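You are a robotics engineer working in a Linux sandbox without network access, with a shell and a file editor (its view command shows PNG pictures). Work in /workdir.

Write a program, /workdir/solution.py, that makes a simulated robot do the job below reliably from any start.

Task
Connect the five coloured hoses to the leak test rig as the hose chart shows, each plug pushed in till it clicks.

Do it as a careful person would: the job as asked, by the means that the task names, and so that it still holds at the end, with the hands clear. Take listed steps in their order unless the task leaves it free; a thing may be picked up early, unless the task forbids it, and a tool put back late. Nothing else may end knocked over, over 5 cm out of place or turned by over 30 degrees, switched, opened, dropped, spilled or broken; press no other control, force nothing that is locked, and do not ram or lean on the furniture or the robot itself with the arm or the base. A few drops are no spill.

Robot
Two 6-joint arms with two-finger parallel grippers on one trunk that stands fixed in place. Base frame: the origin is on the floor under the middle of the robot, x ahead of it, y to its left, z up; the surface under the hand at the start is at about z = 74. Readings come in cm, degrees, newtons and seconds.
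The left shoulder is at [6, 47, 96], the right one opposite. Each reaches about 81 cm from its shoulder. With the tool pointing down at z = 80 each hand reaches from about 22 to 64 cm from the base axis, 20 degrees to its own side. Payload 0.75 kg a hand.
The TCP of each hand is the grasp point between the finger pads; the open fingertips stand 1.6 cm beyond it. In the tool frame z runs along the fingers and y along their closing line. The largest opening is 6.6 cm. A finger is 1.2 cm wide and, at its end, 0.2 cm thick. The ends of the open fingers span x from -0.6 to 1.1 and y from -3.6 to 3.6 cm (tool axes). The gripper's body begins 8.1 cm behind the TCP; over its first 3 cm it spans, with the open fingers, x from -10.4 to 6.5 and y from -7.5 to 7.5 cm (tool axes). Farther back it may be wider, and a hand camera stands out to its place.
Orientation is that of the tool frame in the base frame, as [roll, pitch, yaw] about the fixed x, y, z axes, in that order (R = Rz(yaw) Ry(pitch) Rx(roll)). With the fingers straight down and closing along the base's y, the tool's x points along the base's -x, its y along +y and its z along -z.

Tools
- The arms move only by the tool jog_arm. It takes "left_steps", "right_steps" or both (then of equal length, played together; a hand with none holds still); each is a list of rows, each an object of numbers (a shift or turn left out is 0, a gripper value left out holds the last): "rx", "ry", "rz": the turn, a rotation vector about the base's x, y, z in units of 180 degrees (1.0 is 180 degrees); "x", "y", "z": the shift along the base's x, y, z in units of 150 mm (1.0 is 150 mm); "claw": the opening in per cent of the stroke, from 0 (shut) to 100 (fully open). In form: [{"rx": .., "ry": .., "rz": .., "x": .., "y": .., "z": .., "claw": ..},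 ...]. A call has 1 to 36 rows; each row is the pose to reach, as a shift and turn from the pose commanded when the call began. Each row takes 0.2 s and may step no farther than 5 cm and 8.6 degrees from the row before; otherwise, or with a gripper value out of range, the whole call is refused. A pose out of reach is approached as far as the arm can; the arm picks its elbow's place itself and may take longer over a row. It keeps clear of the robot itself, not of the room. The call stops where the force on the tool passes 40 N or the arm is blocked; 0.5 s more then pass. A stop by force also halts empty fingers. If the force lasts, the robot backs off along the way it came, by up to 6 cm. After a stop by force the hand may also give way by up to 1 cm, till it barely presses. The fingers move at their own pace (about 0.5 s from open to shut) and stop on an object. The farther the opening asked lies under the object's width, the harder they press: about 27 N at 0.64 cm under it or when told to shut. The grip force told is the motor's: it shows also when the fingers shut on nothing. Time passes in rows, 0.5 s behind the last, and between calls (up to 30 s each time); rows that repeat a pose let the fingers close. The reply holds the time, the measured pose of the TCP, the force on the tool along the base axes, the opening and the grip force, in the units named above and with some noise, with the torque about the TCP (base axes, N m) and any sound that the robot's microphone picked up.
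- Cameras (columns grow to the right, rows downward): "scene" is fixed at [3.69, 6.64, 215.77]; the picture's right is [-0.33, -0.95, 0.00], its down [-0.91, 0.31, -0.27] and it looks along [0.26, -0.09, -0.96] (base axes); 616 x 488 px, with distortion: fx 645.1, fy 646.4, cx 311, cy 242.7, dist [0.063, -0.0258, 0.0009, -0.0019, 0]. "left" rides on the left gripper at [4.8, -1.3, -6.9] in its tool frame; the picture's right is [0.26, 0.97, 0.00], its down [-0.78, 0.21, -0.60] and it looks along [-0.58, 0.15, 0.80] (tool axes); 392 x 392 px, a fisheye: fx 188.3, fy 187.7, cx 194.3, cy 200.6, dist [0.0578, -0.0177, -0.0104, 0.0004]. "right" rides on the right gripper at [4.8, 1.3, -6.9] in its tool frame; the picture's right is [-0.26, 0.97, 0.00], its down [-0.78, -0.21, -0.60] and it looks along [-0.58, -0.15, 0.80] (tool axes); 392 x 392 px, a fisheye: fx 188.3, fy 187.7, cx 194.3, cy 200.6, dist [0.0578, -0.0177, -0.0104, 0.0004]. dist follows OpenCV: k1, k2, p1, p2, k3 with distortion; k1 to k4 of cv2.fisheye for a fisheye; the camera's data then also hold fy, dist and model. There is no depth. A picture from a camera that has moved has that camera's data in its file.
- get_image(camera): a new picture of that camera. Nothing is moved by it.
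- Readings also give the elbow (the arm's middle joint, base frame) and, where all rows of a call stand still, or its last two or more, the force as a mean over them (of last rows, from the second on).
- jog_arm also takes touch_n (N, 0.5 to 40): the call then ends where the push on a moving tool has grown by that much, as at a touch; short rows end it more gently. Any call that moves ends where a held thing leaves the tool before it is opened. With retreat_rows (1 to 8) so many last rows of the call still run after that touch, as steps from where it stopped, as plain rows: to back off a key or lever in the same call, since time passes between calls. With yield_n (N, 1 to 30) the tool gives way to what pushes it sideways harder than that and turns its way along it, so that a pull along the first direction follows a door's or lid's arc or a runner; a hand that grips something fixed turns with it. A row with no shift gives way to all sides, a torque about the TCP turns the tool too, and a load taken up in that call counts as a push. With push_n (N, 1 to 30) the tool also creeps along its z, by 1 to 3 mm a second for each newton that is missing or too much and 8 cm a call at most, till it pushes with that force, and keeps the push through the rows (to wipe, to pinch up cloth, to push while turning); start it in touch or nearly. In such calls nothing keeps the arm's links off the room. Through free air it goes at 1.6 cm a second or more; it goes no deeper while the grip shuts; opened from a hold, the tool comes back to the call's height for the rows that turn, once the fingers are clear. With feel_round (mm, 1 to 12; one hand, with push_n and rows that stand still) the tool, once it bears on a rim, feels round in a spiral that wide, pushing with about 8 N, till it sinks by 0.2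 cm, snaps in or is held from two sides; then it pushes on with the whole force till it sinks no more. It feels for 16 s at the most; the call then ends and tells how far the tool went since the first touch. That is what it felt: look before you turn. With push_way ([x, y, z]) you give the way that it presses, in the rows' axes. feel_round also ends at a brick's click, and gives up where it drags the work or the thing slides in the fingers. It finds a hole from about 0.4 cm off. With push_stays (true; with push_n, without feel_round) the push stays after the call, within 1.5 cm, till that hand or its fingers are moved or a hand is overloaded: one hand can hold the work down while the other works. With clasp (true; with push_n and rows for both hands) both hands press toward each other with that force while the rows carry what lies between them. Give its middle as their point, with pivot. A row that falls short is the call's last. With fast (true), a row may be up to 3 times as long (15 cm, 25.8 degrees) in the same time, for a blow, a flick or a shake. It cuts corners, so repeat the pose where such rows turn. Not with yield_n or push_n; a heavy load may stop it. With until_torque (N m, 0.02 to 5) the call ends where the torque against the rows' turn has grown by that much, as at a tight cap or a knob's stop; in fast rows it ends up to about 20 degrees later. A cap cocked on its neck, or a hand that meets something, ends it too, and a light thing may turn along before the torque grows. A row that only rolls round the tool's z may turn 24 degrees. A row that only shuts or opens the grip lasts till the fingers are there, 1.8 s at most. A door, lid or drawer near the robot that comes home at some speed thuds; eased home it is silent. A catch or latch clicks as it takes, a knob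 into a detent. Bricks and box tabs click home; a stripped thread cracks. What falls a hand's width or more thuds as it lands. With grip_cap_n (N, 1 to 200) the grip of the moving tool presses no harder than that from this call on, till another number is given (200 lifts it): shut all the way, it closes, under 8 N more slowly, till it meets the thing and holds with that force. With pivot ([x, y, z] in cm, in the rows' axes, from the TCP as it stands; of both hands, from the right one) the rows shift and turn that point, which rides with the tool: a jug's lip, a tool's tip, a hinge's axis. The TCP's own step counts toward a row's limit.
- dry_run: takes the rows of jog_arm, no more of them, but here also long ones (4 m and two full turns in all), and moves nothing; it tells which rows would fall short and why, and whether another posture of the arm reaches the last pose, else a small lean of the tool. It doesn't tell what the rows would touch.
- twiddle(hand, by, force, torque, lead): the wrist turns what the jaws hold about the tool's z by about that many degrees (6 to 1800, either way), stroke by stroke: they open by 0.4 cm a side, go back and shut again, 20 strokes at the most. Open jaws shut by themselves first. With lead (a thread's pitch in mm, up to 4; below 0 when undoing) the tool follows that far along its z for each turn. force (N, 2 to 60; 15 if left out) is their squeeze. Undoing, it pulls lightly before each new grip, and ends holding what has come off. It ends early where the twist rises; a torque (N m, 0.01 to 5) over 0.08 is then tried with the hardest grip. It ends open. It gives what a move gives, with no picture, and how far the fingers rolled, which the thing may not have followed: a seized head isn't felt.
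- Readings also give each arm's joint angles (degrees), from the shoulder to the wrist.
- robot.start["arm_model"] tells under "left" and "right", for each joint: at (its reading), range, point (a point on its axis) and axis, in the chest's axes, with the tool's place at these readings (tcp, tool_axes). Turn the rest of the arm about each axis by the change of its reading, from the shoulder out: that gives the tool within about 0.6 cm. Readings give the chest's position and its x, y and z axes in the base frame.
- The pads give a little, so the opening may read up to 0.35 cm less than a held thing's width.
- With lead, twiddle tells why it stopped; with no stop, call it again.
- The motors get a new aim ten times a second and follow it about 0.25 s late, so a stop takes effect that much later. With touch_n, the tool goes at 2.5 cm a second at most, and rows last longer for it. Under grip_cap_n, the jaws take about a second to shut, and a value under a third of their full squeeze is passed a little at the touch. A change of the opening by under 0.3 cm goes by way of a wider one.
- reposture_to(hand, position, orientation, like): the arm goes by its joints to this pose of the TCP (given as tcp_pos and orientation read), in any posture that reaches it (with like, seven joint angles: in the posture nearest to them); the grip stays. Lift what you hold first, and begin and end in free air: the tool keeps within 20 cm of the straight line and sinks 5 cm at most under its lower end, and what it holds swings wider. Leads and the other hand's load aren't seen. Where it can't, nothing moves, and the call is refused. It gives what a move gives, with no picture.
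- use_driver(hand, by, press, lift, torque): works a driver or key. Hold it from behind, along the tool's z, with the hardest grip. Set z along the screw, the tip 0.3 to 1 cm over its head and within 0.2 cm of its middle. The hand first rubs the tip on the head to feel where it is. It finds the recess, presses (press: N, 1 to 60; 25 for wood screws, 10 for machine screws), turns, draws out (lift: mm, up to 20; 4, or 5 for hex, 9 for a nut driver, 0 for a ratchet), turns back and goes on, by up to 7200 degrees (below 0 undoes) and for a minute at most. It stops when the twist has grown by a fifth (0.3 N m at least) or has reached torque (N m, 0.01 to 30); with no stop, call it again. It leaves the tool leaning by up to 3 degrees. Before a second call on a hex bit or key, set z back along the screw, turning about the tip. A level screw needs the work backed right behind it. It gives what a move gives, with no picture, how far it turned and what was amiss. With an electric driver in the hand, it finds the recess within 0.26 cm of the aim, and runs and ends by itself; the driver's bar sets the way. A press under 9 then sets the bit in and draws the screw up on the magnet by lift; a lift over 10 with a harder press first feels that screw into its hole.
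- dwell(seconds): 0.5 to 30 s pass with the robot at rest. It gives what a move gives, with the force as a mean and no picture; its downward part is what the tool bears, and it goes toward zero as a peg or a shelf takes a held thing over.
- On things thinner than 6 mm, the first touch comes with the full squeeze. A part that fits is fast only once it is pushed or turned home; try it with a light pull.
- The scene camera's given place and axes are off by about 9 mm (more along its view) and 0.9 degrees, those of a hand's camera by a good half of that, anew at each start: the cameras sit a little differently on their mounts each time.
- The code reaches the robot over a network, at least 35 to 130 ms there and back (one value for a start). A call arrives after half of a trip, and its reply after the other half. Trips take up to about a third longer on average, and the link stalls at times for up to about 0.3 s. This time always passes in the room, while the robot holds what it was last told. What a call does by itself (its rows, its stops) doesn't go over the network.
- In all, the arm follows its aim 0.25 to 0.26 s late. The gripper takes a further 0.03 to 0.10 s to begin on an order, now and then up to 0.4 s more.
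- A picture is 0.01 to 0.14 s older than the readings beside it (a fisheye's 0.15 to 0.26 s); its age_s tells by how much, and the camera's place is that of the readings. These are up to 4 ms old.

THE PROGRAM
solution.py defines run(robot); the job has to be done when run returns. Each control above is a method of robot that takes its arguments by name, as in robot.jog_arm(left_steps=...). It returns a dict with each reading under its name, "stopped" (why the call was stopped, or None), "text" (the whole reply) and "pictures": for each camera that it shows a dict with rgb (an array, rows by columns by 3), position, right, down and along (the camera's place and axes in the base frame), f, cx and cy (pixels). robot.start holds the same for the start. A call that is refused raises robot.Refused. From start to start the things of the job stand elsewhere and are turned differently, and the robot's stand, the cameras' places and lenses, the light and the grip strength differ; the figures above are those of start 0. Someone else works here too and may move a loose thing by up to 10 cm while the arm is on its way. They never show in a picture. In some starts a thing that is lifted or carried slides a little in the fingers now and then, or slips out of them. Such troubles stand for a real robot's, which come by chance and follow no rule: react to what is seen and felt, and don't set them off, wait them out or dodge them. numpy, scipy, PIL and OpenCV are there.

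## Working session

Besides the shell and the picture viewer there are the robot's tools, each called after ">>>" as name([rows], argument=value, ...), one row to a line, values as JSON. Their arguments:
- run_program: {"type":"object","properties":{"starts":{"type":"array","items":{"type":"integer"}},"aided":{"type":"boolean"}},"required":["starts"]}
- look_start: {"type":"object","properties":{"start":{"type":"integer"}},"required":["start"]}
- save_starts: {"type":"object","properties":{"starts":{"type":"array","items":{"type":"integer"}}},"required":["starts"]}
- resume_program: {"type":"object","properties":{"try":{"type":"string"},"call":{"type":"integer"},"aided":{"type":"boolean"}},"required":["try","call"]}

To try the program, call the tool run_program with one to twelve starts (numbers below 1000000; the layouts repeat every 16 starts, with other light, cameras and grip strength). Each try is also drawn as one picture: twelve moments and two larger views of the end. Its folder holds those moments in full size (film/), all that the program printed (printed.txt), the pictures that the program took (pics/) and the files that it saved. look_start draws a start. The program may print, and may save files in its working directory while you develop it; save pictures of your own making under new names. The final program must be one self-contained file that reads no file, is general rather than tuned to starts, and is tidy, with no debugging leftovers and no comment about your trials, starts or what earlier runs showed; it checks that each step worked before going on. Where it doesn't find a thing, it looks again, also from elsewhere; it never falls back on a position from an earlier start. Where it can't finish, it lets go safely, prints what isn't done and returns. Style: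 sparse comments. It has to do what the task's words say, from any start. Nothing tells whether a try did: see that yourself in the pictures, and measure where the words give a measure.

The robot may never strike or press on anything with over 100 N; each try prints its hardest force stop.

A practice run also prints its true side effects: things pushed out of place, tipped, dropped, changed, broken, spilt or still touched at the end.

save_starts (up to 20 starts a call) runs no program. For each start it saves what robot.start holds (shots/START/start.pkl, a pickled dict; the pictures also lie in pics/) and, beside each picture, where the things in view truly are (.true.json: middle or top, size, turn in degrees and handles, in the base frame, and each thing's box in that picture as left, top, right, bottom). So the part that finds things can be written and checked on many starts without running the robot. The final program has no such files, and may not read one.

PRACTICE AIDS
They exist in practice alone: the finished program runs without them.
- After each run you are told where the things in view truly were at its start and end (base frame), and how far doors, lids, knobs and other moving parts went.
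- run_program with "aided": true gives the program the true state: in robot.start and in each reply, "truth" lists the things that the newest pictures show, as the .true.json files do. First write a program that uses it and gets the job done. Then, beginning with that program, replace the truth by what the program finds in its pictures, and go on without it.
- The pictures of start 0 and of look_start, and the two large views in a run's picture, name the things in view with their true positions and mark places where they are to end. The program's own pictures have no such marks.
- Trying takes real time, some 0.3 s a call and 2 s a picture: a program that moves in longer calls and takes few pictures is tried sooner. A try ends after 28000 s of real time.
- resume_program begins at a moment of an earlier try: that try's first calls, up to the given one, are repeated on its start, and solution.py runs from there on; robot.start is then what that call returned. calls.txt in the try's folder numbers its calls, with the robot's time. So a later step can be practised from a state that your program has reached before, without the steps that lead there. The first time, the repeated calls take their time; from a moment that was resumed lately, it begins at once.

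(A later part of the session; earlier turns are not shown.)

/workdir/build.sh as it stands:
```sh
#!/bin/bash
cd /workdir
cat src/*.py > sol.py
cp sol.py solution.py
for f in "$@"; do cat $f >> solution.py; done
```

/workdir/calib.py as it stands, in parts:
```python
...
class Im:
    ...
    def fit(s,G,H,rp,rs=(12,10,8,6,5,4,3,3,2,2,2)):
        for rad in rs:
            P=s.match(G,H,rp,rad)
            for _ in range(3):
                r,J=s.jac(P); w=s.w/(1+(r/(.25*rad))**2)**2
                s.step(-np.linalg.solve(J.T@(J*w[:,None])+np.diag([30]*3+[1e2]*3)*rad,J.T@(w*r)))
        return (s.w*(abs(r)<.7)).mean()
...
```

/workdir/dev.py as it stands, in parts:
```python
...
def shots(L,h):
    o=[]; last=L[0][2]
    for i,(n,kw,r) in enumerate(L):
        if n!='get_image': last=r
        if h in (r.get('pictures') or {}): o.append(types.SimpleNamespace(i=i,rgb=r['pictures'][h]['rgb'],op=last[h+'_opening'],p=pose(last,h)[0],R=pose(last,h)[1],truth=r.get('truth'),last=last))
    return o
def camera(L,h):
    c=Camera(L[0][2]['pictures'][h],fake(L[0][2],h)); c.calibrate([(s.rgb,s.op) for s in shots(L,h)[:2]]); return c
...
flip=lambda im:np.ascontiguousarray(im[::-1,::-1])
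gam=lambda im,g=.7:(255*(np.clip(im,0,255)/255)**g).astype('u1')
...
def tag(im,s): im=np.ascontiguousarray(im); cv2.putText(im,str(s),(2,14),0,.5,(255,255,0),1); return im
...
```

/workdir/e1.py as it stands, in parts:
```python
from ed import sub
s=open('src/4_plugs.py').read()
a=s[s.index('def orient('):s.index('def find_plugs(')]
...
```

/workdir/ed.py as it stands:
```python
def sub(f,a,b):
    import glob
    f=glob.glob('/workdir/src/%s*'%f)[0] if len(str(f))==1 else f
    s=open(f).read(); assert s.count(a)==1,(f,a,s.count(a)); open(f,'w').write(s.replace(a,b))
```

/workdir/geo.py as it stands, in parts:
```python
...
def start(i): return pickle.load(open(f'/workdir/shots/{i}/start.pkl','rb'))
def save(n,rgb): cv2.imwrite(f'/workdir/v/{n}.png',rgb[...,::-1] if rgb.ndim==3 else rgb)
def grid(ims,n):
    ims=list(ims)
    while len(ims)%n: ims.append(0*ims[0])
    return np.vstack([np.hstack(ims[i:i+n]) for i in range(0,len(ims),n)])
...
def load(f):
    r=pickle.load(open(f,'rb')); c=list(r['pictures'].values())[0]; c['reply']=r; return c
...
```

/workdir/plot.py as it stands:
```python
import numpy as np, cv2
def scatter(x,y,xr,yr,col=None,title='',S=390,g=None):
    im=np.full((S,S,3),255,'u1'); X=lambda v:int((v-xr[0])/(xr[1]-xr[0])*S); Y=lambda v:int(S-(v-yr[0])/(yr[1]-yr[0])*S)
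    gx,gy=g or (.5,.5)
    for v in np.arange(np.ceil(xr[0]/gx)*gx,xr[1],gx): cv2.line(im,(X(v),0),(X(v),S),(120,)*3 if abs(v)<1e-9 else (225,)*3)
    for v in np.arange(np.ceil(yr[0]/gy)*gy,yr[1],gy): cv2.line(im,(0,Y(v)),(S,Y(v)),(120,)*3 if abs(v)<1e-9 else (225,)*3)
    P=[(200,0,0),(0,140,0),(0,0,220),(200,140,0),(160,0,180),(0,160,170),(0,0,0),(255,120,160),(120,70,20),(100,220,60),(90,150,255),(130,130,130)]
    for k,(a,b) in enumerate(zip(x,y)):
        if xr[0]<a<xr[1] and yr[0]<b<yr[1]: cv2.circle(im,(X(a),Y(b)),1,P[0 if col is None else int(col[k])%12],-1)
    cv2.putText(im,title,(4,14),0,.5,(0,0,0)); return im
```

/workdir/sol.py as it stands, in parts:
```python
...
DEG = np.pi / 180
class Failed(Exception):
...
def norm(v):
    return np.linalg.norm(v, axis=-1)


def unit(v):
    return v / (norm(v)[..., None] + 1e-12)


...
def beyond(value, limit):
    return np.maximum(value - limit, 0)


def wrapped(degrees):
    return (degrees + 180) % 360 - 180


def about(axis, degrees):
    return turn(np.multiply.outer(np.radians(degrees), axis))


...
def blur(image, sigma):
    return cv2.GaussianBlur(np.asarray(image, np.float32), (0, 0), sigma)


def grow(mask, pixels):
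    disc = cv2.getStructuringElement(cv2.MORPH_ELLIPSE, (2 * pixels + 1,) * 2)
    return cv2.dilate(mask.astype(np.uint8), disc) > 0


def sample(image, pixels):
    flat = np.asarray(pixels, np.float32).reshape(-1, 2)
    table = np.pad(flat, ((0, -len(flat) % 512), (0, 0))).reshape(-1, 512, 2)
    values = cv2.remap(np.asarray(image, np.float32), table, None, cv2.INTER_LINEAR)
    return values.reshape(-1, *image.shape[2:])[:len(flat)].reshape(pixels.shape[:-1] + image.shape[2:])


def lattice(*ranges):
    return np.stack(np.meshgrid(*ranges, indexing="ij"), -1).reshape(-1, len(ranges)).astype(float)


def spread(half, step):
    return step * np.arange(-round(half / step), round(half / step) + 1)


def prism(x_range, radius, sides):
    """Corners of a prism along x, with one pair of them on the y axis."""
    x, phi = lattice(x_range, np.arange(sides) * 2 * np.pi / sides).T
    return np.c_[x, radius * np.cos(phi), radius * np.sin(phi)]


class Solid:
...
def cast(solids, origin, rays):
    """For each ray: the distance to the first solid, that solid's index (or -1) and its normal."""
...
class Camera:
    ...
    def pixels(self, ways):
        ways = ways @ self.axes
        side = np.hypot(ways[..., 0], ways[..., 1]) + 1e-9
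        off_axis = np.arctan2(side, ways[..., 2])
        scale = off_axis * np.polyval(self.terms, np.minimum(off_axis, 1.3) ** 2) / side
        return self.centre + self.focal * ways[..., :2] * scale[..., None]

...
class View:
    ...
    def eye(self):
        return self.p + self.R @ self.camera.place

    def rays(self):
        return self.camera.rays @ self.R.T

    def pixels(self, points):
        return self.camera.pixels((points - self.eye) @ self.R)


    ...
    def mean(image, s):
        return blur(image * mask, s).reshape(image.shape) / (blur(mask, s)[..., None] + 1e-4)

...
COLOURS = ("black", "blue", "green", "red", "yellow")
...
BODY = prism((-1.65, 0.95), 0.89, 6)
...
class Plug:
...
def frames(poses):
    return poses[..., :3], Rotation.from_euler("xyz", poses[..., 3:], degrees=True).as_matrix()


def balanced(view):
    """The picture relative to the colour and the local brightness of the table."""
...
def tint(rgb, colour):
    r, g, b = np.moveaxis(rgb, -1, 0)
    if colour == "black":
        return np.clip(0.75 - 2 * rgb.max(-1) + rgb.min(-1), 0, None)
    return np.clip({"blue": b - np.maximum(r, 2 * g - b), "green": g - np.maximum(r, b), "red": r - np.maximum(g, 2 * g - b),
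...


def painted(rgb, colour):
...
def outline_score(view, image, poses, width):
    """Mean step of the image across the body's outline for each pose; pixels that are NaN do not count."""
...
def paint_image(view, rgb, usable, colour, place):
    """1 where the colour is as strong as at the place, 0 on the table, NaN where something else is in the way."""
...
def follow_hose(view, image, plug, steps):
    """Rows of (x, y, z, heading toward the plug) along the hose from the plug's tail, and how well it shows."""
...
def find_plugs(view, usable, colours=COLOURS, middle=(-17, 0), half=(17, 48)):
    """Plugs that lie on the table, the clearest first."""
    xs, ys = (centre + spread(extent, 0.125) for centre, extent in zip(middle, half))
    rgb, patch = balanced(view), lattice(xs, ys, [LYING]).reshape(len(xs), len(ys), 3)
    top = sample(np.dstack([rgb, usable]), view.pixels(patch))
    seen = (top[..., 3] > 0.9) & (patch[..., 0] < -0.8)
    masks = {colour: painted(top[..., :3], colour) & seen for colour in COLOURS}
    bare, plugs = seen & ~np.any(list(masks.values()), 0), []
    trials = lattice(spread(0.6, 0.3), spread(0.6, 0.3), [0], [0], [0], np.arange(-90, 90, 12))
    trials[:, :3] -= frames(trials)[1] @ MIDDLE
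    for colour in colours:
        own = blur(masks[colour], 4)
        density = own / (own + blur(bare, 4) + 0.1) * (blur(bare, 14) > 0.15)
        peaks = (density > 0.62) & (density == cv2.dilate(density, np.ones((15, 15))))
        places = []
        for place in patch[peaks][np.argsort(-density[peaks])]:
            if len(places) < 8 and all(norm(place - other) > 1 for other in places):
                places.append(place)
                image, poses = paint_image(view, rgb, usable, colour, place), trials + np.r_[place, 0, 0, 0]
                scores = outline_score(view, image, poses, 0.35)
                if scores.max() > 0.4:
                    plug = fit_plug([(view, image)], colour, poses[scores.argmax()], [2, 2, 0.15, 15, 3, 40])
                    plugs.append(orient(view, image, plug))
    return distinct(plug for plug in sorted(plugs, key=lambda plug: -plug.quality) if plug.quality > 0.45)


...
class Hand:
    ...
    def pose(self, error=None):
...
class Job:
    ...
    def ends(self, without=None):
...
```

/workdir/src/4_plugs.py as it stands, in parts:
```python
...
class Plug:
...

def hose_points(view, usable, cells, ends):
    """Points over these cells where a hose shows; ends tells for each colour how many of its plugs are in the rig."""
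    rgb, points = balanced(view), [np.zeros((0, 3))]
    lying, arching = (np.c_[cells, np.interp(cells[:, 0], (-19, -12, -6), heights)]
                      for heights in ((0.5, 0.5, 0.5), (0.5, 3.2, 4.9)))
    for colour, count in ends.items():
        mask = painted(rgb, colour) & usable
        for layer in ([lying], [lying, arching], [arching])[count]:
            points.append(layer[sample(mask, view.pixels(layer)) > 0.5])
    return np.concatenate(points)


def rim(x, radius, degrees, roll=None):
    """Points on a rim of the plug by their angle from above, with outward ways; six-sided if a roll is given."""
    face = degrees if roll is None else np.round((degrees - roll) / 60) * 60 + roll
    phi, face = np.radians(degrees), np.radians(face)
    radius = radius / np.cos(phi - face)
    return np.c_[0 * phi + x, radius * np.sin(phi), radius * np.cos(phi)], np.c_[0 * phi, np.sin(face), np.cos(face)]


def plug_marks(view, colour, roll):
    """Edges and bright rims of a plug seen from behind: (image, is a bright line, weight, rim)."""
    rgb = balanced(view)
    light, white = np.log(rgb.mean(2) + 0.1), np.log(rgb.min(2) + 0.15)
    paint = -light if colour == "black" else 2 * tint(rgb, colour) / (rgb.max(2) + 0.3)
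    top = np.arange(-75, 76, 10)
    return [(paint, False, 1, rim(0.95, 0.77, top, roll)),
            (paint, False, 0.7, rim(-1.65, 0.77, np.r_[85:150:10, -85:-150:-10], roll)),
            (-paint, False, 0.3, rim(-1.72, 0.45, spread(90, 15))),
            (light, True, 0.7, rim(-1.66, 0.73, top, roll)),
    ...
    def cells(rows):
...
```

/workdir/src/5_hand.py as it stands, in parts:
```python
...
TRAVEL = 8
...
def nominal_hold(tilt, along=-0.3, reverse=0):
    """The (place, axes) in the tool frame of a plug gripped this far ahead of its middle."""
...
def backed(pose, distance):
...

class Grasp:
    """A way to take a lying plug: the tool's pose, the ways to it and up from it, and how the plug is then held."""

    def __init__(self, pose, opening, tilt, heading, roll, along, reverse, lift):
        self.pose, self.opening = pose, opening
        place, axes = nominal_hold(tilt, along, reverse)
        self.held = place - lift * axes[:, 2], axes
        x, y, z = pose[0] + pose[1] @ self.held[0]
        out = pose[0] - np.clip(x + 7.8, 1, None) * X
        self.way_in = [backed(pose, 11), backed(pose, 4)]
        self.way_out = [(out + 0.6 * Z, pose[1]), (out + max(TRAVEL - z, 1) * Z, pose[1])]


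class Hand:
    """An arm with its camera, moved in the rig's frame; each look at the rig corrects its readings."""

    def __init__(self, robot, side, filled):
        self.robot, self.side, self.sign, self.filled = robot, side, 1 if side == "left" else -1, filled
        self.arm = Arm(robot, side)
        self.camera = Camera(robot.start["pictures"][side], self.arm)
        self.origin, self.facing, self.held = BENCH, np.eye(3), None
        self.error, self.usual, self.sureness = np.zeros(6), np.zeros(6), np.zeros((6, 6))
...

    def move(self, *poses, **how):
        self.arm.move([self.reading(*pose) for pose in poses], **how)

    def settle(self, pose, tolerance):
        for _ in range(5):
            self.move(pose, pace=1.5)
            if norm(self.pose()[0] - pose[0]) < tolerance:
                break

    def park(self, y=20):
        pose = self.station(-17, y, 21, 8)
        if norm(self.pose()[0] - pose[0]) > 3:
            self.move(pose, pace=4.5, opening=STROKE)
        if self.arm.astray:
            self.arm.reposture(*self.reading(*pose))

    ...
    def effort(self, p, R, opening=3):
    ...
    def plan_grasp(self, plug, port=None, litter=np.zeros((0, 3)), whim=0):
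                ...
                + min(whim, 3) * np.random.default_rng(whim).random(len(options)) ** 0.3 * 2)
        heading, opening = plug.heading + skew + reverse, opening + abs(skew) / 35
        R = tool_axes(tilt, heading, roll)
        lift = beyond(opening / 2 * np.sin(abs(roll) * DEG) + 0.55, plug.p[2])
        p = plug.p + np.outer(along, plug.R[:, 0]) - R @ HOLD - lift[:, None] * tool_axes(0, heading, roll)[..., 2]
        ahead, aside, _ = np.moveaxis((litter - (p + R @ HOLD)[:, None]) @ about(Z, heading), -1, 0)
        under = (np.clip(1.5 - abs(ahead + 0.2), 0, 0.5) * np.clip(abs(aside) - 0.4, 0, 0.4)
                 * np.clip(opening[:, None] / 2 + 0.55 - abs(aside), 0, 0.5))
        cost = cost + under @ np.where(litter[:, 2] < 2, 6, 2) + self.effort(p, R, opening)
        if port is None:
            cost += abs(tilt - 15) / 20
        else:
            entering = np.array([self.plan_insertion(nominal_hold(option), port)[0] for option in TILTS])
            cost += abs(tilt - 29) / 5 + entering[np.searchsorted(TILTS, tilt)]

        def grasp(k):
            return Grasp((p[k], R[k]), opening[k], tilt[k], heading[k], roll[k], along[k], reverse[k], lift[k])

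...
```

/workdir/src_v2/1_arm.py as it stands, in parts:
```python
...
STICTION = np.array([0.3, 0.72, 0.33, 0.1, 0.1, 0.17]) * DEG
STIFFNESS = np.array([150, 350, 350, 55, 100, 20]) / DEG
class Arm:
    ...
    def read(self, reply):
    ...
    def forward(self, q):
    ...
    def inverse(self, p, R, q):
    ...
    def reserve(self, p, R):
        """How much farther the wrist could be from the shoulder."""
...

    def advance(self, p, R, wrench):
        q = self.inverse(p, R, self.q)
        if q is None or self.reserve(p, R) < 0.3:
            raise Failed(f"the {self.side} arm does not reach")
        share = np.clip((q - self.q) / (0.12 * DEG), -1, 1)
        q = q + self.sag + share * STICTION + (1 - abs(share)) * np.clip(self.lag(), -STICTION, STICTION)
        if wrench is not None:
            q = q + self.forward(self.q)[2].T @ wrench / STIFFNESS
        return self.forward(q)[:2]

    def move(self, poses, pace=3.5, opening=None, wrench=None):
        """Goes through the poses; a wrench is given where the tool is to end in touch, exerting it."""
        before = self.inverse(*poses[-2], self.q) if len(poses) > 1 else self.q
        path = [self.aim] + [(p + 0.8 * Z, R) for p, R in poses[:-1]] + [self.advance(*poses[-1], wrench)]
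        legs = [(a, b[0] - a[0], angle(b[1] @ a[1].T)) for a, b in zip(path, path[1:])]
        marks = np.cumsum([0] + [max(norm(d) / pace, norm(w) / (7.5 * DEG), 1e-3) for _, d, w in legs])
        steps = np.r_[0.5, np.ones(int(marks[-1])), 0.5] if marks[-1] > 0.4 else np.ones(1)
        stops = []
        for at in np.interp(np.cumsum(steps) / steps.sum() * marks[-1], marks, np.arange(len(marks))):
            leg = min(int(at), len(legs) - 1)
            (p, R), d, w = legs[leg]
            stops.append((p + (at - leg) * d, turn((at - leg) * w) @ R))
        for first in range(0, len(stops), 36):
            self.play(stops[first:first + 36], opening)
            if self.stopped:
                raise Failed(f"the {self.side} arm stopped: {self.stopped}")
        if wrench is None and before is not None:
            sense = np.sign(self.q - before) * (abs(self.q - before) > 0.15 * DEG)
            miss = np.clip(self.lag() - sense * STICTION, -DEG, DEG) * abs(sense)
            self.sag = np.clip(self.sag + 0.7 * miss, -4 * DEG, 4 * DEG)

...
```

```bash
cd /workdir && python - <<'E'
from ed import sub
sub(5,"if view.match > 0.55:","if view.match > 0.5:")
E
./build.sh trace.py; cat > t33.py <<'E'
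from dev import *
import sol, inspect, multiprocessing as mp
src=inspect.getsource(find_plugs).replace('scores.max() > 0.4','scores.max() > 0.27').replace('plug.quality > 0.45','plug.quality > 0.27'); exec(src,sol.__dict__)
T=pickle.load(open('T.pkl','rb'))
def f(k): v=T[k]; v.rgb=v.rgb.astype('f4'); return sol.find_plugs(v,v.usable)
t0=time.time(); cv2.setNumThreads(1)
with mp.Pool(2) as P: R=P.map(f,range(len(T)))
pickle.dump(R,open('R2.pkl','wb')); print(time.time()-t0)
E
OMP_NUM_THREADS=1 python t33.py; cat > t34.py <<'E'
from dev import *
from plot import *
T=pickle.load(open('T.pkl','rb')); R=pickle.load(open('R2.pkl','rb')); F=[]; FN=[]; K=[]
def crop(v,p,s,pl=None):
    P=lattice(p[0]-spread(4,1/16),p[1]-spread(4,1/16),[.8]).reshape(129,129,3); im=gam(sample(v.rgb,v.pixels(P)),.8)
    return tag(im,s)
for v,P in zip(T,R):
    tr=[t for t in v.truth if t[1][2]<2.5]; rgb=balanced(v)
    for p in P:
        ok=any(t[0]==p.colour and norm(t[1]-p.p)<1.3 and abs(wrapped(2*(t[2]-p.heading)))<50 for t in tr); near=any(t[0]==p.colour and norm(t[1]-p.p)<2.2 for t in tr)
        im=paint_image(v,rgb,v.usable,p.colour,p.p); own=np.where(np.isnan(im),np.nan,painted(rgb,p.colour))
        px=v.pixels(p.p+(np.concatenate([prism(np.linspace(-1.4,.7,5),r,6) for r in(.3,.65)]))@p.R.T); s=sample(own,px)
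        F.append((ok+2*(near and not ok),p.quality,np.nan_to_num(s,nan=1).mean(),np.isnan(s).mean(),follow_hose(v,im,p,6)[1],norm((p.p-v.eye)[:2])/v.eye[2],p.colour=='black')); K.append((v,p))
    for t in tr:
        if sample(v.usable,v.pixels(t[1]+BODY)).mean()>.9 and norm((t[1]-v.eye)[:2])<1.0*v.eye[2] and not any(p.colour==t[0] and norm(t[1]-p.p)<2 for p in P): FN.append((v,t))
F=np.array(F,float); print(np.bincount(F[:,0].astype(int)),len(FN)); j=np.random.rand(len(F))*.015
ims=[scatter(F[:,1],F[:,k]+j,(.2,1.05),r,F[:,0],n,387,(.1,.1)) for k,r,n in((2,(.3,1.05),'fill'),(3,(-.05,1.05),'nan'),(4,(-.1,1),'hose'),(5,(0,2.5),'off'))]
fp=sorted([k for k in range(len(F)) if F[k,0]==0],key=lambda k:-F[k,1])[:72:2]; tp=sorted([k for k in range(len(F)) if F[k,0]==1 and F[k,1]<.45],key=lambda k:F[k,1]); tp=tp[::1+len(tp)//24]; bad=[k for k in range(len(F)) if F[k,0]==2 and F[k,1]>.45]; bad=bad[::1+len(bad)//12]
save('a',np.vstack([np.hstack(ims)]+[grid([crop(K[k][0],K[k][1].p,'%s%.2f %.1f'%(K[k][1].colour[:3],F[k,1],F[k,5])) for k in ks],12) for ks in(fp,tp,bad)]+[grid([crop(v,t[1],'%d:%d'%v.key[1:]) for v,t in FN[::1+len(FN)//12]],12)]))
E
python t34.py
```

```text
96.42668509483337
[ 371 1001   36] 16
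```

View /workdir/v/a.png

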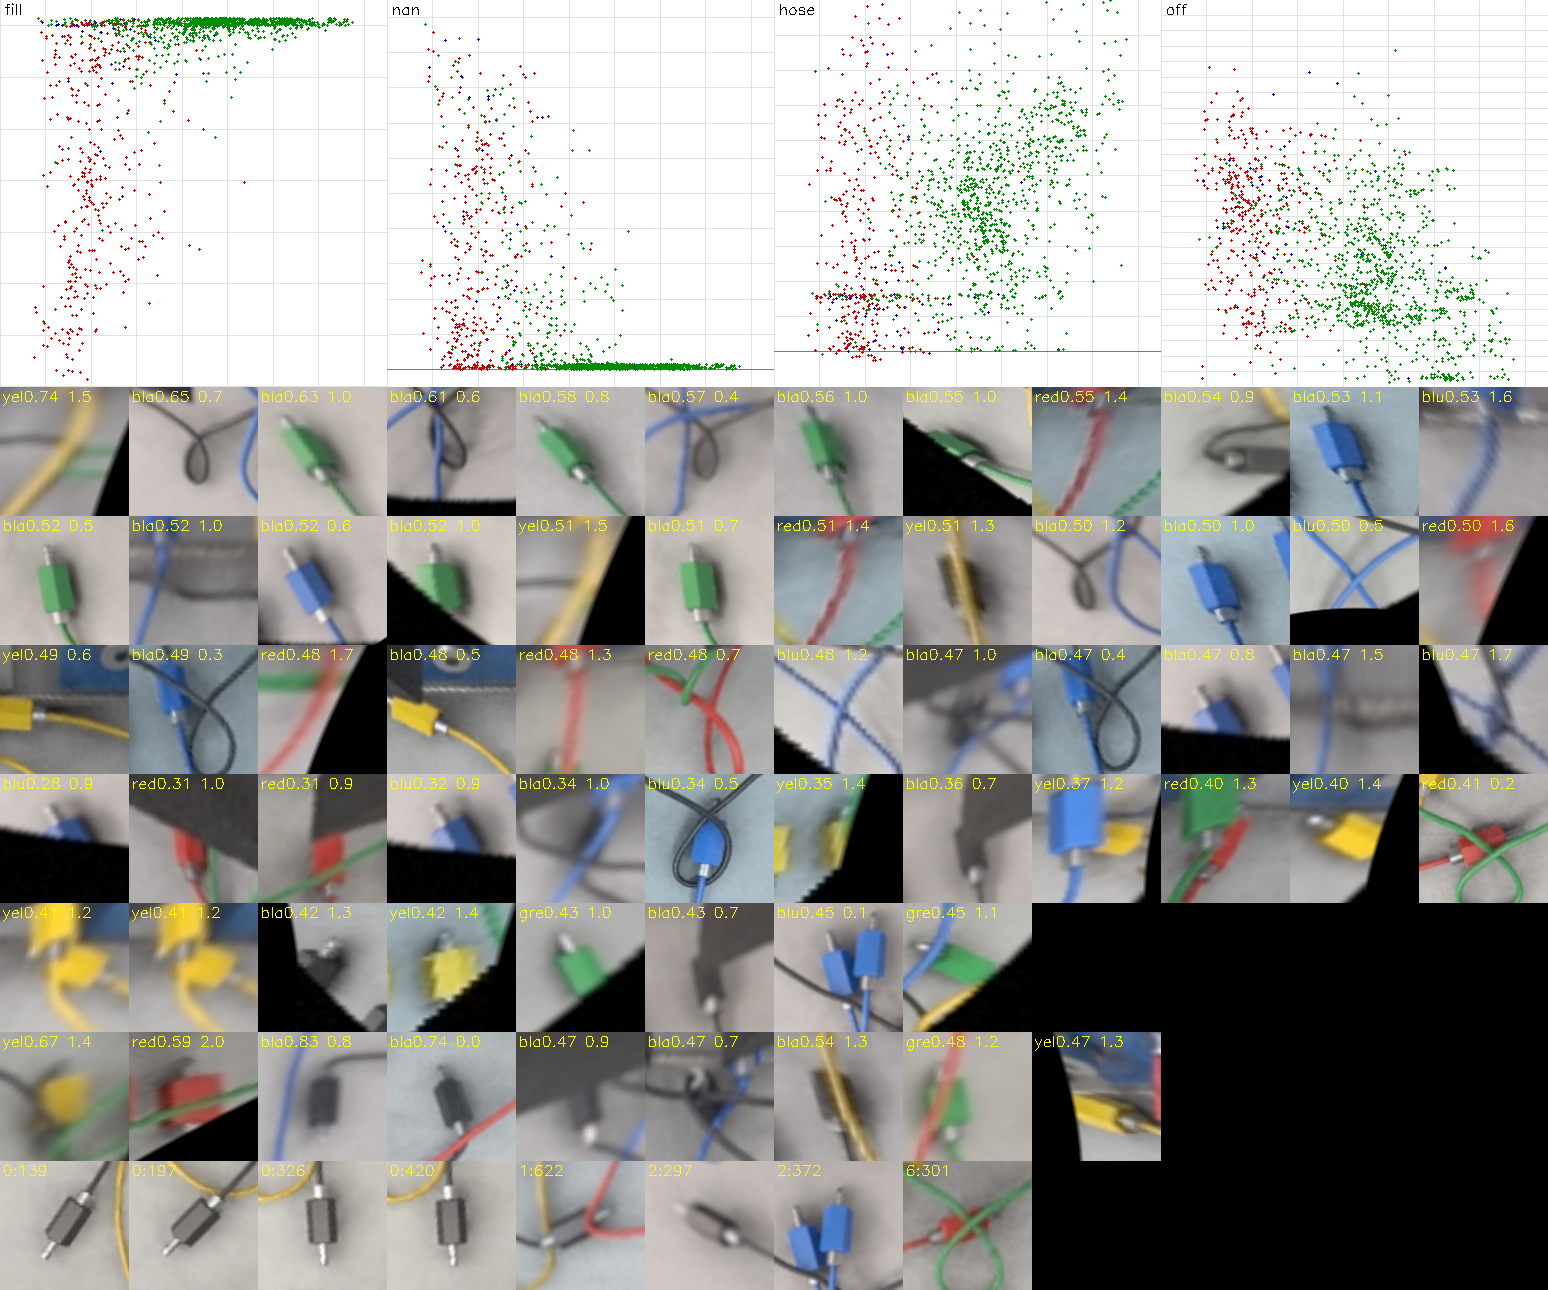

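```bash
cd /workdir && cat > e3.py <<'E'
from ed import sub
sub(4,'''    return Plug(colour, pose, outline_score(*shots[-1], pose[None], 0.3)[0])
''','''    (view, image), (p, R) = shots[-1], frames(pose)
    core = sample(image, view.pixels(p + CORE @ R.T))
    flaws = 1.5 * beyond((core < 0.3).mean(), 0.07) + beyond(np.isnan(core).mean(), 0.3) * (0.8 if colour == "black" else 0.2)
    return Plug(colour, pose, outline_score(view, image, pose[None], 0.3)[0] - flaws)
''')
sub(4,'''FACES =''','''CORE = np.concatenate([prism(np.linspace(-1.4, 0.7, 5), radius, 6) for radius in (0.3, 0.65)])
FACES =''')
sub(4,'''        own = blur(masks[colour], 4)
''','''        own = blur(~grow(~grow(masks[colour], 3), 3) & (tint(top[..., :3], colour) > 0.02) | masks[colour], 4)
''')
sub(4,'scores.max() > 0.4:','scores.max() > 0.27:')
sub(4,'plug.quality > 0.45','plug.quality > 0.33')
E
python e3.py; ./build.sh trace.py; OMP_NUM_THREADS=1 python t33.py; sed -i 's/\[:72:2\]/[:48:2]/' t34.py; python t34.py
```

```text
99.84394025802612
[117 969  21] 17
```

View /workdir/v/a.png

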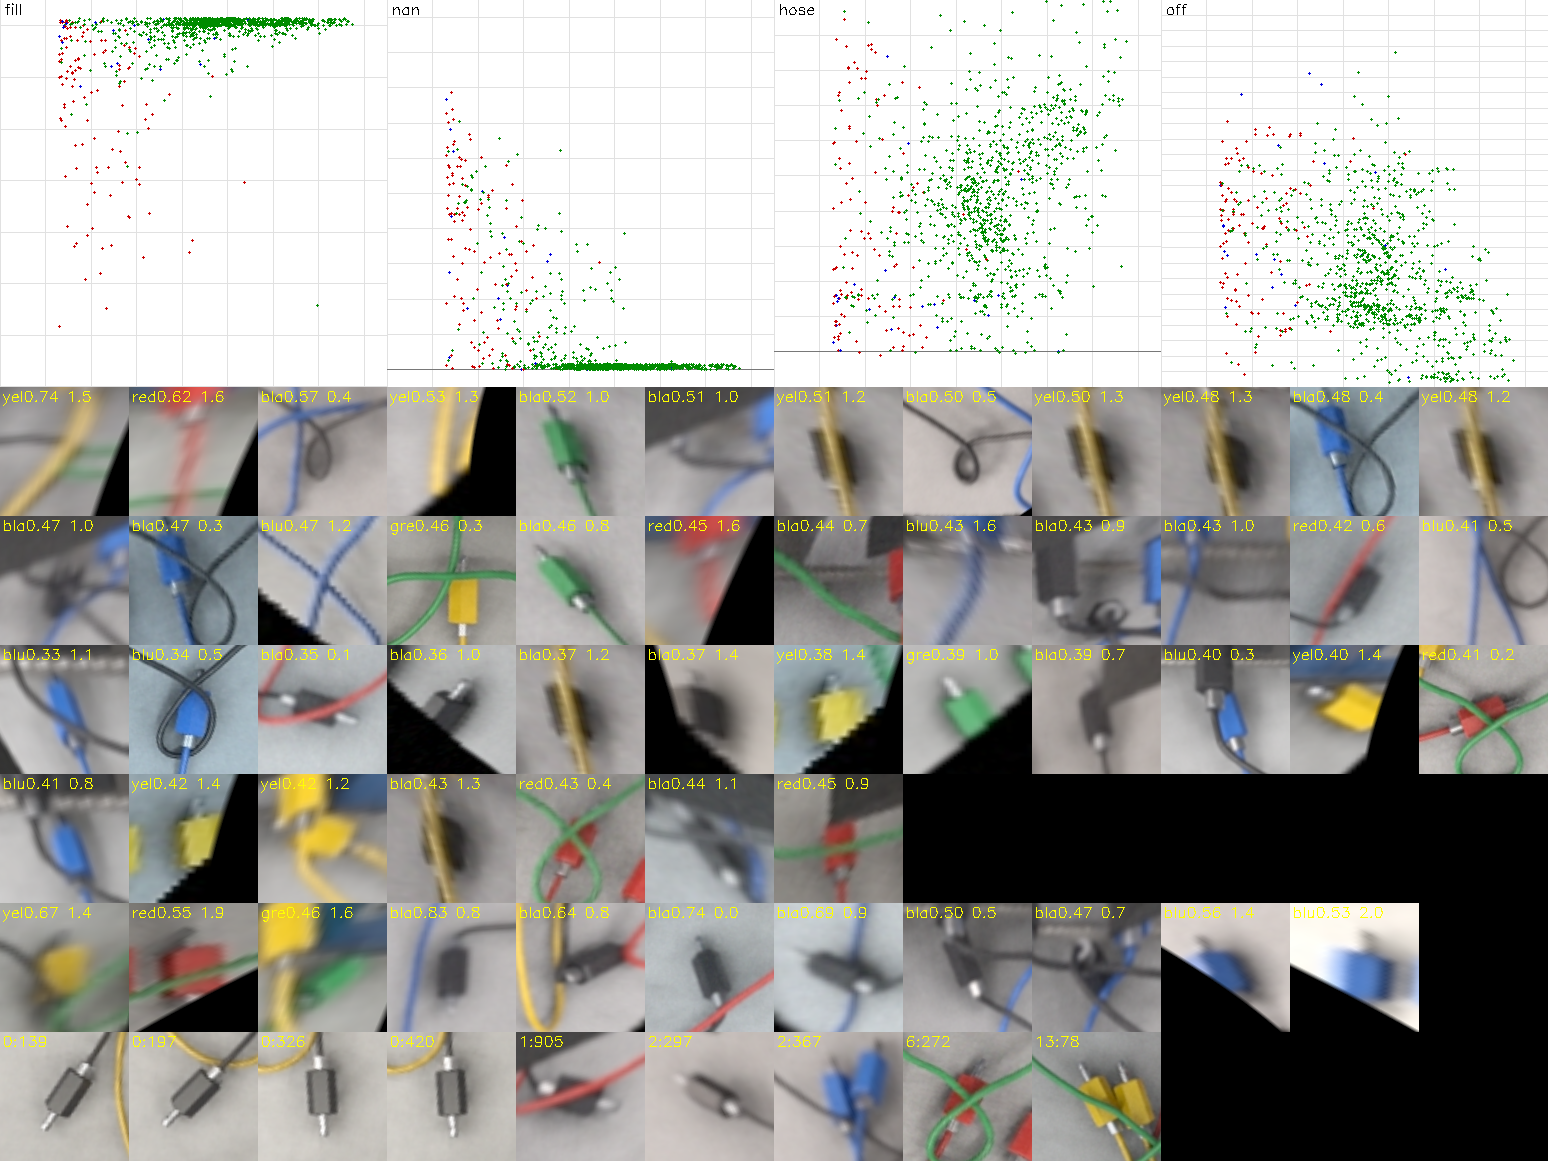

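```bash
cd /workdir && cat > t35.py <<'E'
from dev import *
T=pickle.load(open('T.pkl','rb')); A=[]
for v in T:
    rgb=balanced(v)
    for t in v.truth:
        if t[0]=='black' and t[1][2]<1.2 and sample(v.usable,v.pixels(t[1]+BODY)).mean()>.9:
            R=about(Z,t[2]); prof=sample(rgb,v.pixels(t[1]+lattice([-.3],spread(2,.4),[0])@R.T)).mean(1); A.append(prof)
            if v.key[1:] in((0,139),(0,420),(2,297)): print(v.key,t[1],prof)
print(np.percentile(A,[1,10,50,90,99],axis=0))
E
python t35.py
```

```text
(11, 0, 139) [-24.8  -6.5   0.8] [0.99 0.96 0.95 0.63 0.61 0.64 0.5  0.28 0.83 0.93 1.02]
(11, 0, 420) [-21.9 -11.2   0.9] [1.02 0.99 0.96 0.49 0.62 0.62 0.54 0.29 0.67 0.79 0.87]
(11, 2, 297) [-11.9  30.3   1. ] [0.93 0.86 0.74 0.37 0.49 0.73 0.7  0.76 0.93 0.97 1.02]
[[0.42 0.28 0.19 0.18 0.19 0.21 0.31 0.29 0.41 0.53 0.54]
 [0.66 0.45 0.26 0.22 0.23 0.29 0.33 0.38 0.63 0.78 0.87]
 [0.86 0.75 0.64 0.37 0.33 0.36 0.39 0.49 0.82 0.91 0.97]
 [0.99 0.92 0.84 0.54 0.47 0.5  0.51 0.66 0.97 1.03 1.05]
 [1.02 0.99 0.96 0.7  0.65 0.76 0.69 0.8  1.04 1.07 1.1 ]]
```

```bash
cd /workdir && cat > e4.py <<'E'
from ed import sub
sub(4,'''        own = blur(~grow(~grow(masks[colour], 3), 3) & (tint(top[..., :3], colour) > 0.02) | masks[colour], 4)
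        density = own / (own + blur(bare, 4) + 0.1) * (blur(bare, 14) > 0.15)
''','''        share = np.mean([painted(gain * top[..., :3], colour) & seen for gain in (0.95, 0.88, 0.8)], 0)
        density = blur(share, 4) / (blur(np.maximum(share, bare), 4) + 0.1) * (blur(bare, 14) > 0.15)
''')
sub(4,'''    masks = {colour: painted(top[..., :3], colour) & seen for colour in COLOURS}
    bare, plugs = seen & ~np.any(list(masks.values()), 0), []
    trials = lattice(spread(0.6, 0.3), spread(0.6, 0.3),''','''    bare, plugs = seen & ~np.any([painted(top[..., :3], colour) for colour in COLOURS], 0), []
    trials = lattice(spread(0.9, 0.3), spread(0.9, 0.3),''')
sub(4,'''    image, own = tint(rgb, colour), painted(rgb, colour)
    level = np.percentile(sample(image, view.pixels(place + lattice(*[spread(0.5, 0.25)] * 2, [0]))), 65)
    others = np.any([painted(rgb, other) for other in COLOURS if other != colour], 0) & ~own
''','''    spots = view.pixels(place + lattice(*[spread(0.5, 0.25)] * 2, [0]))
    glare = np.clip(np.median(sample(rgb, spots)) / 0.45, 1, 1.3) if colour == "black" else 1
    image = tint(rgb / glare, colour)
    level = np.percentile(sample(image, spots), 65)
    others = np.any([painted(rgb, other) for other in COLOURS if other != colour], 0) & ~painted(rgb, colour)
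''')
E
python e4.py; ./build.sh trace.py; OMP_NUM_THREADS=1 python t33.py; sed -i 's/\[np.hstack(ims)\]+//' t34.py; python t34.py
```

```text
164.1765377521515
[274 973  23] 11
```

View /workdir/v/a.png

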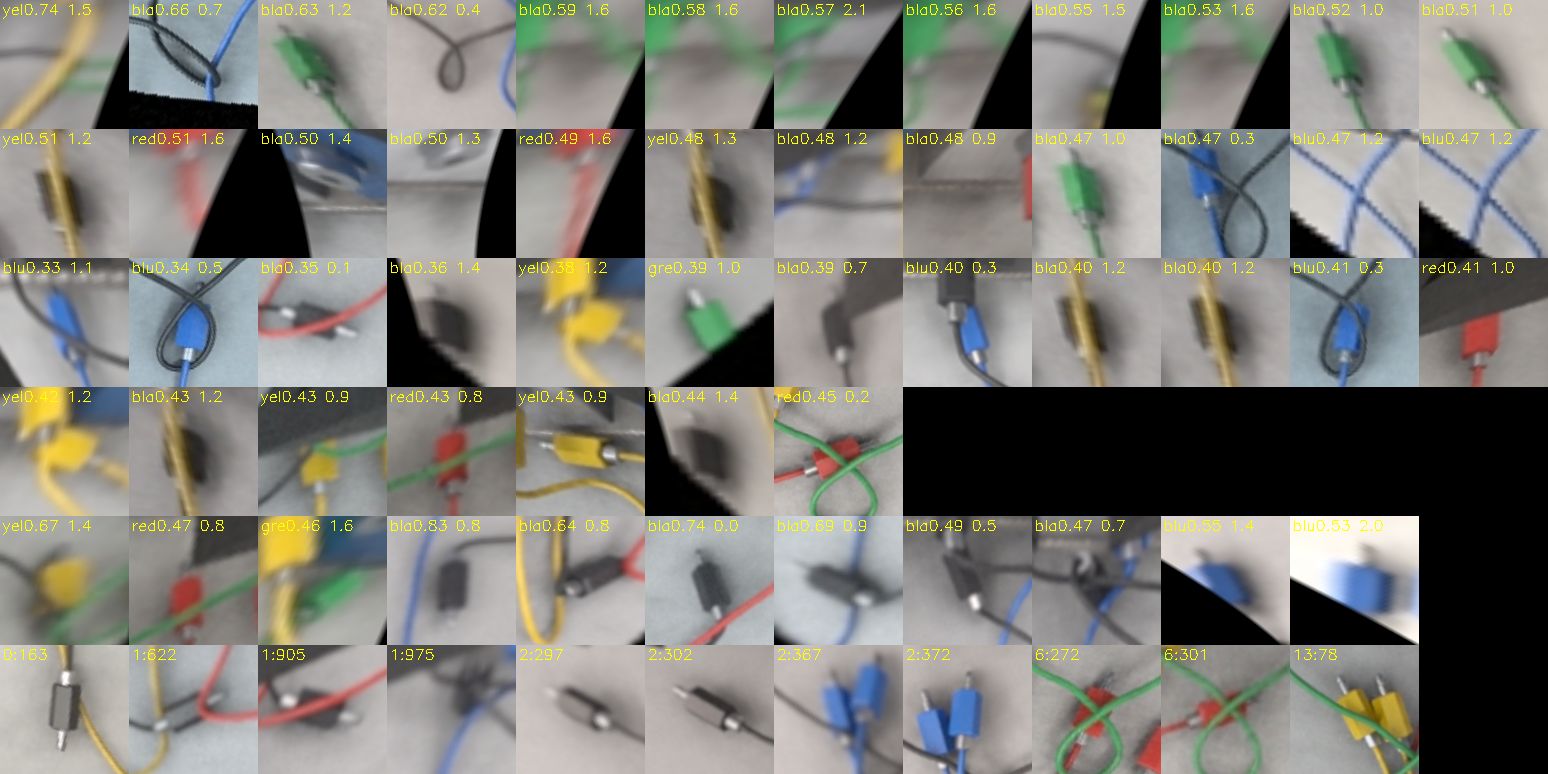

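```bash
cd /workdir && cat > e5.py <<'E'
from ed import sub
sub(4,'''        peaks = (density > 0.62) & (density == cv2.dilate(density, np.ones((15, 15))))
''','''        peaks = (density > 0.62) & (density == cv2.dilate(density, np.ones((15, 15))))
        peaks &= grow(painted(1.3 * top[..., :3], colour) & seen, 7)
''')
sub(4,'''    return Plug(colour, pose, outline_score(view, image, pose[None], 0.3)[0] - flaws)
''','''    flaws += 0.4 * beyond(norm(p - view.eye) / view.eye[2], 1.55)
    return Plug(colour, pose, outline_score(view, image, pose[None], 0.3)[0] - flaws)
''')
E
python e5.py; ./build.sh trace.py; OMP_NUM_THREADS=1 python t33.py; cat >> t34.py <<'E'
for q in(.33,.4,.45,.5,.55): print(q,np.bincount(F[F[:,1]>q,0].astype(int)))
E
python t34.py
```

```text
162.5877969264984
[106 968  20] 11
0.33 [106 968  20]
0.4 [ 50 946  11]
0.45 [ 40 921   9]
0.5 [ 15 883   5]
0.55 [  8 828   5]
```

```bash
cd /workdir && cat > t36.py <<'E'
from dev import *
T=pickle.load(open('T.pkl','rb')); ims=[]
for st in (0,1,2,9):
    v=min((v for v in T if v.key[1]==st),key=lambda v:v.p[1]); ims.append(tag(flip(gam(v.rgb)),(v.key,v.p.round(),v.org)))
a=np.hstack(ims); b=np.hstack([cv2.resize(geo.start(i)['pictures']['scene']['rgb'],(392,310),interpolation=cv2.INTER_AREA) for i in (0,1,2,9)])
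save('a',np.vstack([a,b]))
E
python t36.py
```

```text
(no output)
```

View /workdir/v/a.png

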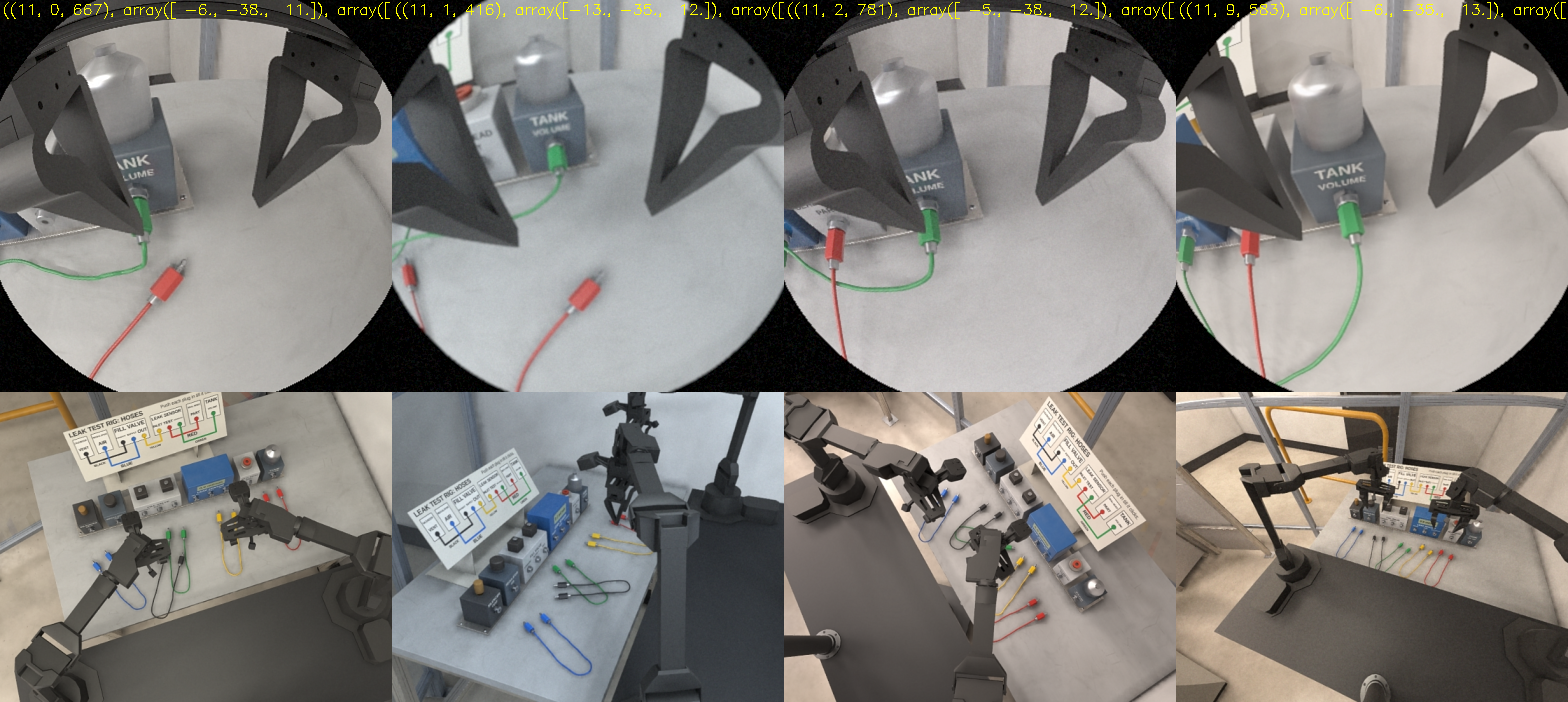

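```bash
cd /workdir && python - <<'E'
from dev import *
T=pickle.load(open('T.pkl','rb'))
for st,px in ((0,(360,205)),(1,(362,190)),(2,(362,205)),(9,(372,200))):
    v=min((v for v in T if v.key[1]==st),key=lambda v:v.p[1]); r=v.rays()[391-px[1],391-px[0]]; print(st,v.org,v.eye-r*v.eye[2]/r[2])
E
cat > e6.py <<'E'
from ed import sub
sub(1,'''        path = [self.aim] + [(p + 0.8 * Z, R) for p, R in poses[:-1]] + [self.advance(*poses[-1], wrench)]
''','''        braced, last = self.advance(*poses[-1], wrench)
        short = len(poses) == 1 and norm(poses[0][0] - self.p) < 2.5
        stops = [braced] if short and norm(braced[0] - self.aim[0]) > 0.25 else []
        path = (stops or [self.aim]) + [(p + 0.8 * Z, R) for p, R in poses[:-1]] + [last]
''')
sub(1,'''        stops = []
        for at''','''        for at''')
sub(1,'''self.sag + 0.7 * miss''','''self.sag + 0.5 * miss''')
s=open('src/1_arm.py').read()
sub(1,s[s.index('    def advance('):s.index('    def move(')],'''    def advance(self, p, R, wrench):
        """The aim that takes up the joints' friction toward this pose, and the aim that gets the tool there."""
        q, lag = self.inverse(p, R, self.q), self.lag()
        if q is None or self.reserve(p, R) < 0.3:
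            raise Failed(f"the {self.side} arm does not reach")
        share, grip = np.clip((q - self.q) / (0.12 * DEG), -1, 1), np.clip(lag, -STICTION, STICTION)
        friction = share * STICTION + (1 - abs(share)) * grip
        strain = 0 if wrench is None else self.forward(self.q)[2].T @ wrench / STIFFNESS
        return [self.forward(aim + self.sag + friction)[:2] for aim in (self.q + lag - grip, q + strain)]

''')

s=open('src/4_plugs.py').read()
sub(4,s[s.index('def hose_points('):s.index('def rim(')],'''def hose_points(view, usable, cells, ends):
    """Points over these cells where a hose shows; ends tells for each colour how many of its plugs are in the rig."""
    rgb, points = balanced(view), [np.zeros((0, 3))]
    lying, arching = (np.c_[cells, np.interp(cells[:, 0], (-19, -12, -6), heights)]
                      for heights in ((0.5, 0.5, 0.5), (0.5, 3.2, 4.9)))
    for colour, count in ends.items():
        mask = painted(1.15 * rgb, colour) & usable
        for layer in ([lying], [lying, arching], [arching])[count]:
            points.append(layer[sample(mask, view.pixels(layer)) > 0.5])
    return np.concatenate(points)


def between_fingers(view, held, colours):
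    """Pixels of these colours where a hose would show that lies across the held plug."""
    def region(corners):
        return cast([Solid(held[0] + corners @ held[1].T)], view.camera.place, view.camera.rays)[1] == 0

    rgb, seen = balanced(view), np.zeros_like(view.free)
    for colour in colours:
        if colour == "black":
            beside = region(lattice((-3.5, -2), (-1.5, 1.5), (0, 1))) & ~region(1.1 * BODY)
            zone = (region(0.85 * BODY) | beside) & view.free & ~region(prism((-3.2, -1.6), 0.62, 8))
            seen |= zone & (rgb.max(2) < 0.42) & (np.ptp(rgb, axis=2) < 0.25 * rgb.max(2))
        else:
            seen |= region(lattice((-1.2, 2), (-1.1, 1.1), (0.3, 2.2))) & (tint(rgb, colour) > 0.02 + 0.18 * rgb.max(2))
    return ~grow(~seen, 1)


''')

s=open('src/5_hand.py').read()
sub(5,s[s.index('class Grasp'):s.index('class Hand')],'''class Grasp:
    """A way to take a lying plug: the tool's pose, the ways to it and up from it, and how the plug is then held."""

    def __init__(self, pose, litter, opening, tilt, along, reverse, lift):
        self.pose, self.opening, (p, R) = pose, opening, pose
        place, axes = nominal_hold(tilt, along, reverse)
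        self.held = place - lift * axes[:, 2], axes
        across, aside, _ = ((litter[litter[:, 2] > 1.5] - p) @ R).T
        offsets = spread(1.2, 0.4)
        meets = np.exp(-across ** 2 / 3 - (aside - offsets[:, None]) ** 2 / 0.5).sum(1)
        self.dodge = offsets[np.argmin(meets + abs(offsets))] * unit(R[:, 1] * [1, 1, 0])
        centre, back = p + R @ self.held[0], 1.3 * self.dodge - 2 * R @ axes[:, 0]
        out = p + back - beyond((centre + back)[0], -7.8) * X
        self.way_in = [backed((p + self.dodge, R), distance) for distance in (12, 6)]
        self.way_out = [(out + 0.3 * Z, R), (out + max(TRAVEL - centre[2], 1) * Z, R)]


''')
sub(5,'''            return Grasp((p[k], R[k]), opening[k], tilt[k], heading[k], roll[k], along[k], reverse[k], lift[k])''',
'''            return Grasp((p[k], R[k]), litter, opening[k], tilt[k], along[k], reverse[k], lift[k])''')
sub(5,'''        cost = cost + under @ np.where(litter[:, 2] < 2, 6, 2) + self.effort(p, R, opening)''',
'''        cost += under @ np.where(litter[:, 2] < 2.4, 6, 1.2) + 30 * beyond(lift, 0.25) + self.effort(p, R, opening)''')
sub(5,'''    def park(self''','''    def take(self, grasp, shift):
        """Comes down with the fingers shut, so that no hose gets between them, opens just over the thing and grips it."""
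        p, R = grasp.pose[0] + shift, grasp.pose[1]
        over = backed((p, R), 1.9 / -R[2, 2])
        self.move((over[0] + grasp.dodge, R), pace=1.5)
        if grasp.dodge.any():
            self.move(over, opening=grasp.opening)
        else:
            self.arm.grip(grasp.opening)
        self.settle(backed((p, R), 1), 0.25)
        self.move((p, R), wrench=np.zeros(6))
        self.arm.grip(0)
        return p, R

    def park(self''')
sub(5,"for _ in range(5):","for _ in range(3):")
E
python e6.py
```

```text
0 [57. -5. 74.] [ -6.78 -63.17   0.  ]
1 [ 57. -10.  74.] [-10.71 -61.89   0.  ]
2 [57.  5. 74.] [ -5.56 -64.04   0.  ]
9 [52.  5. 74.] [ -5.92 -64.63   0.  ]
```

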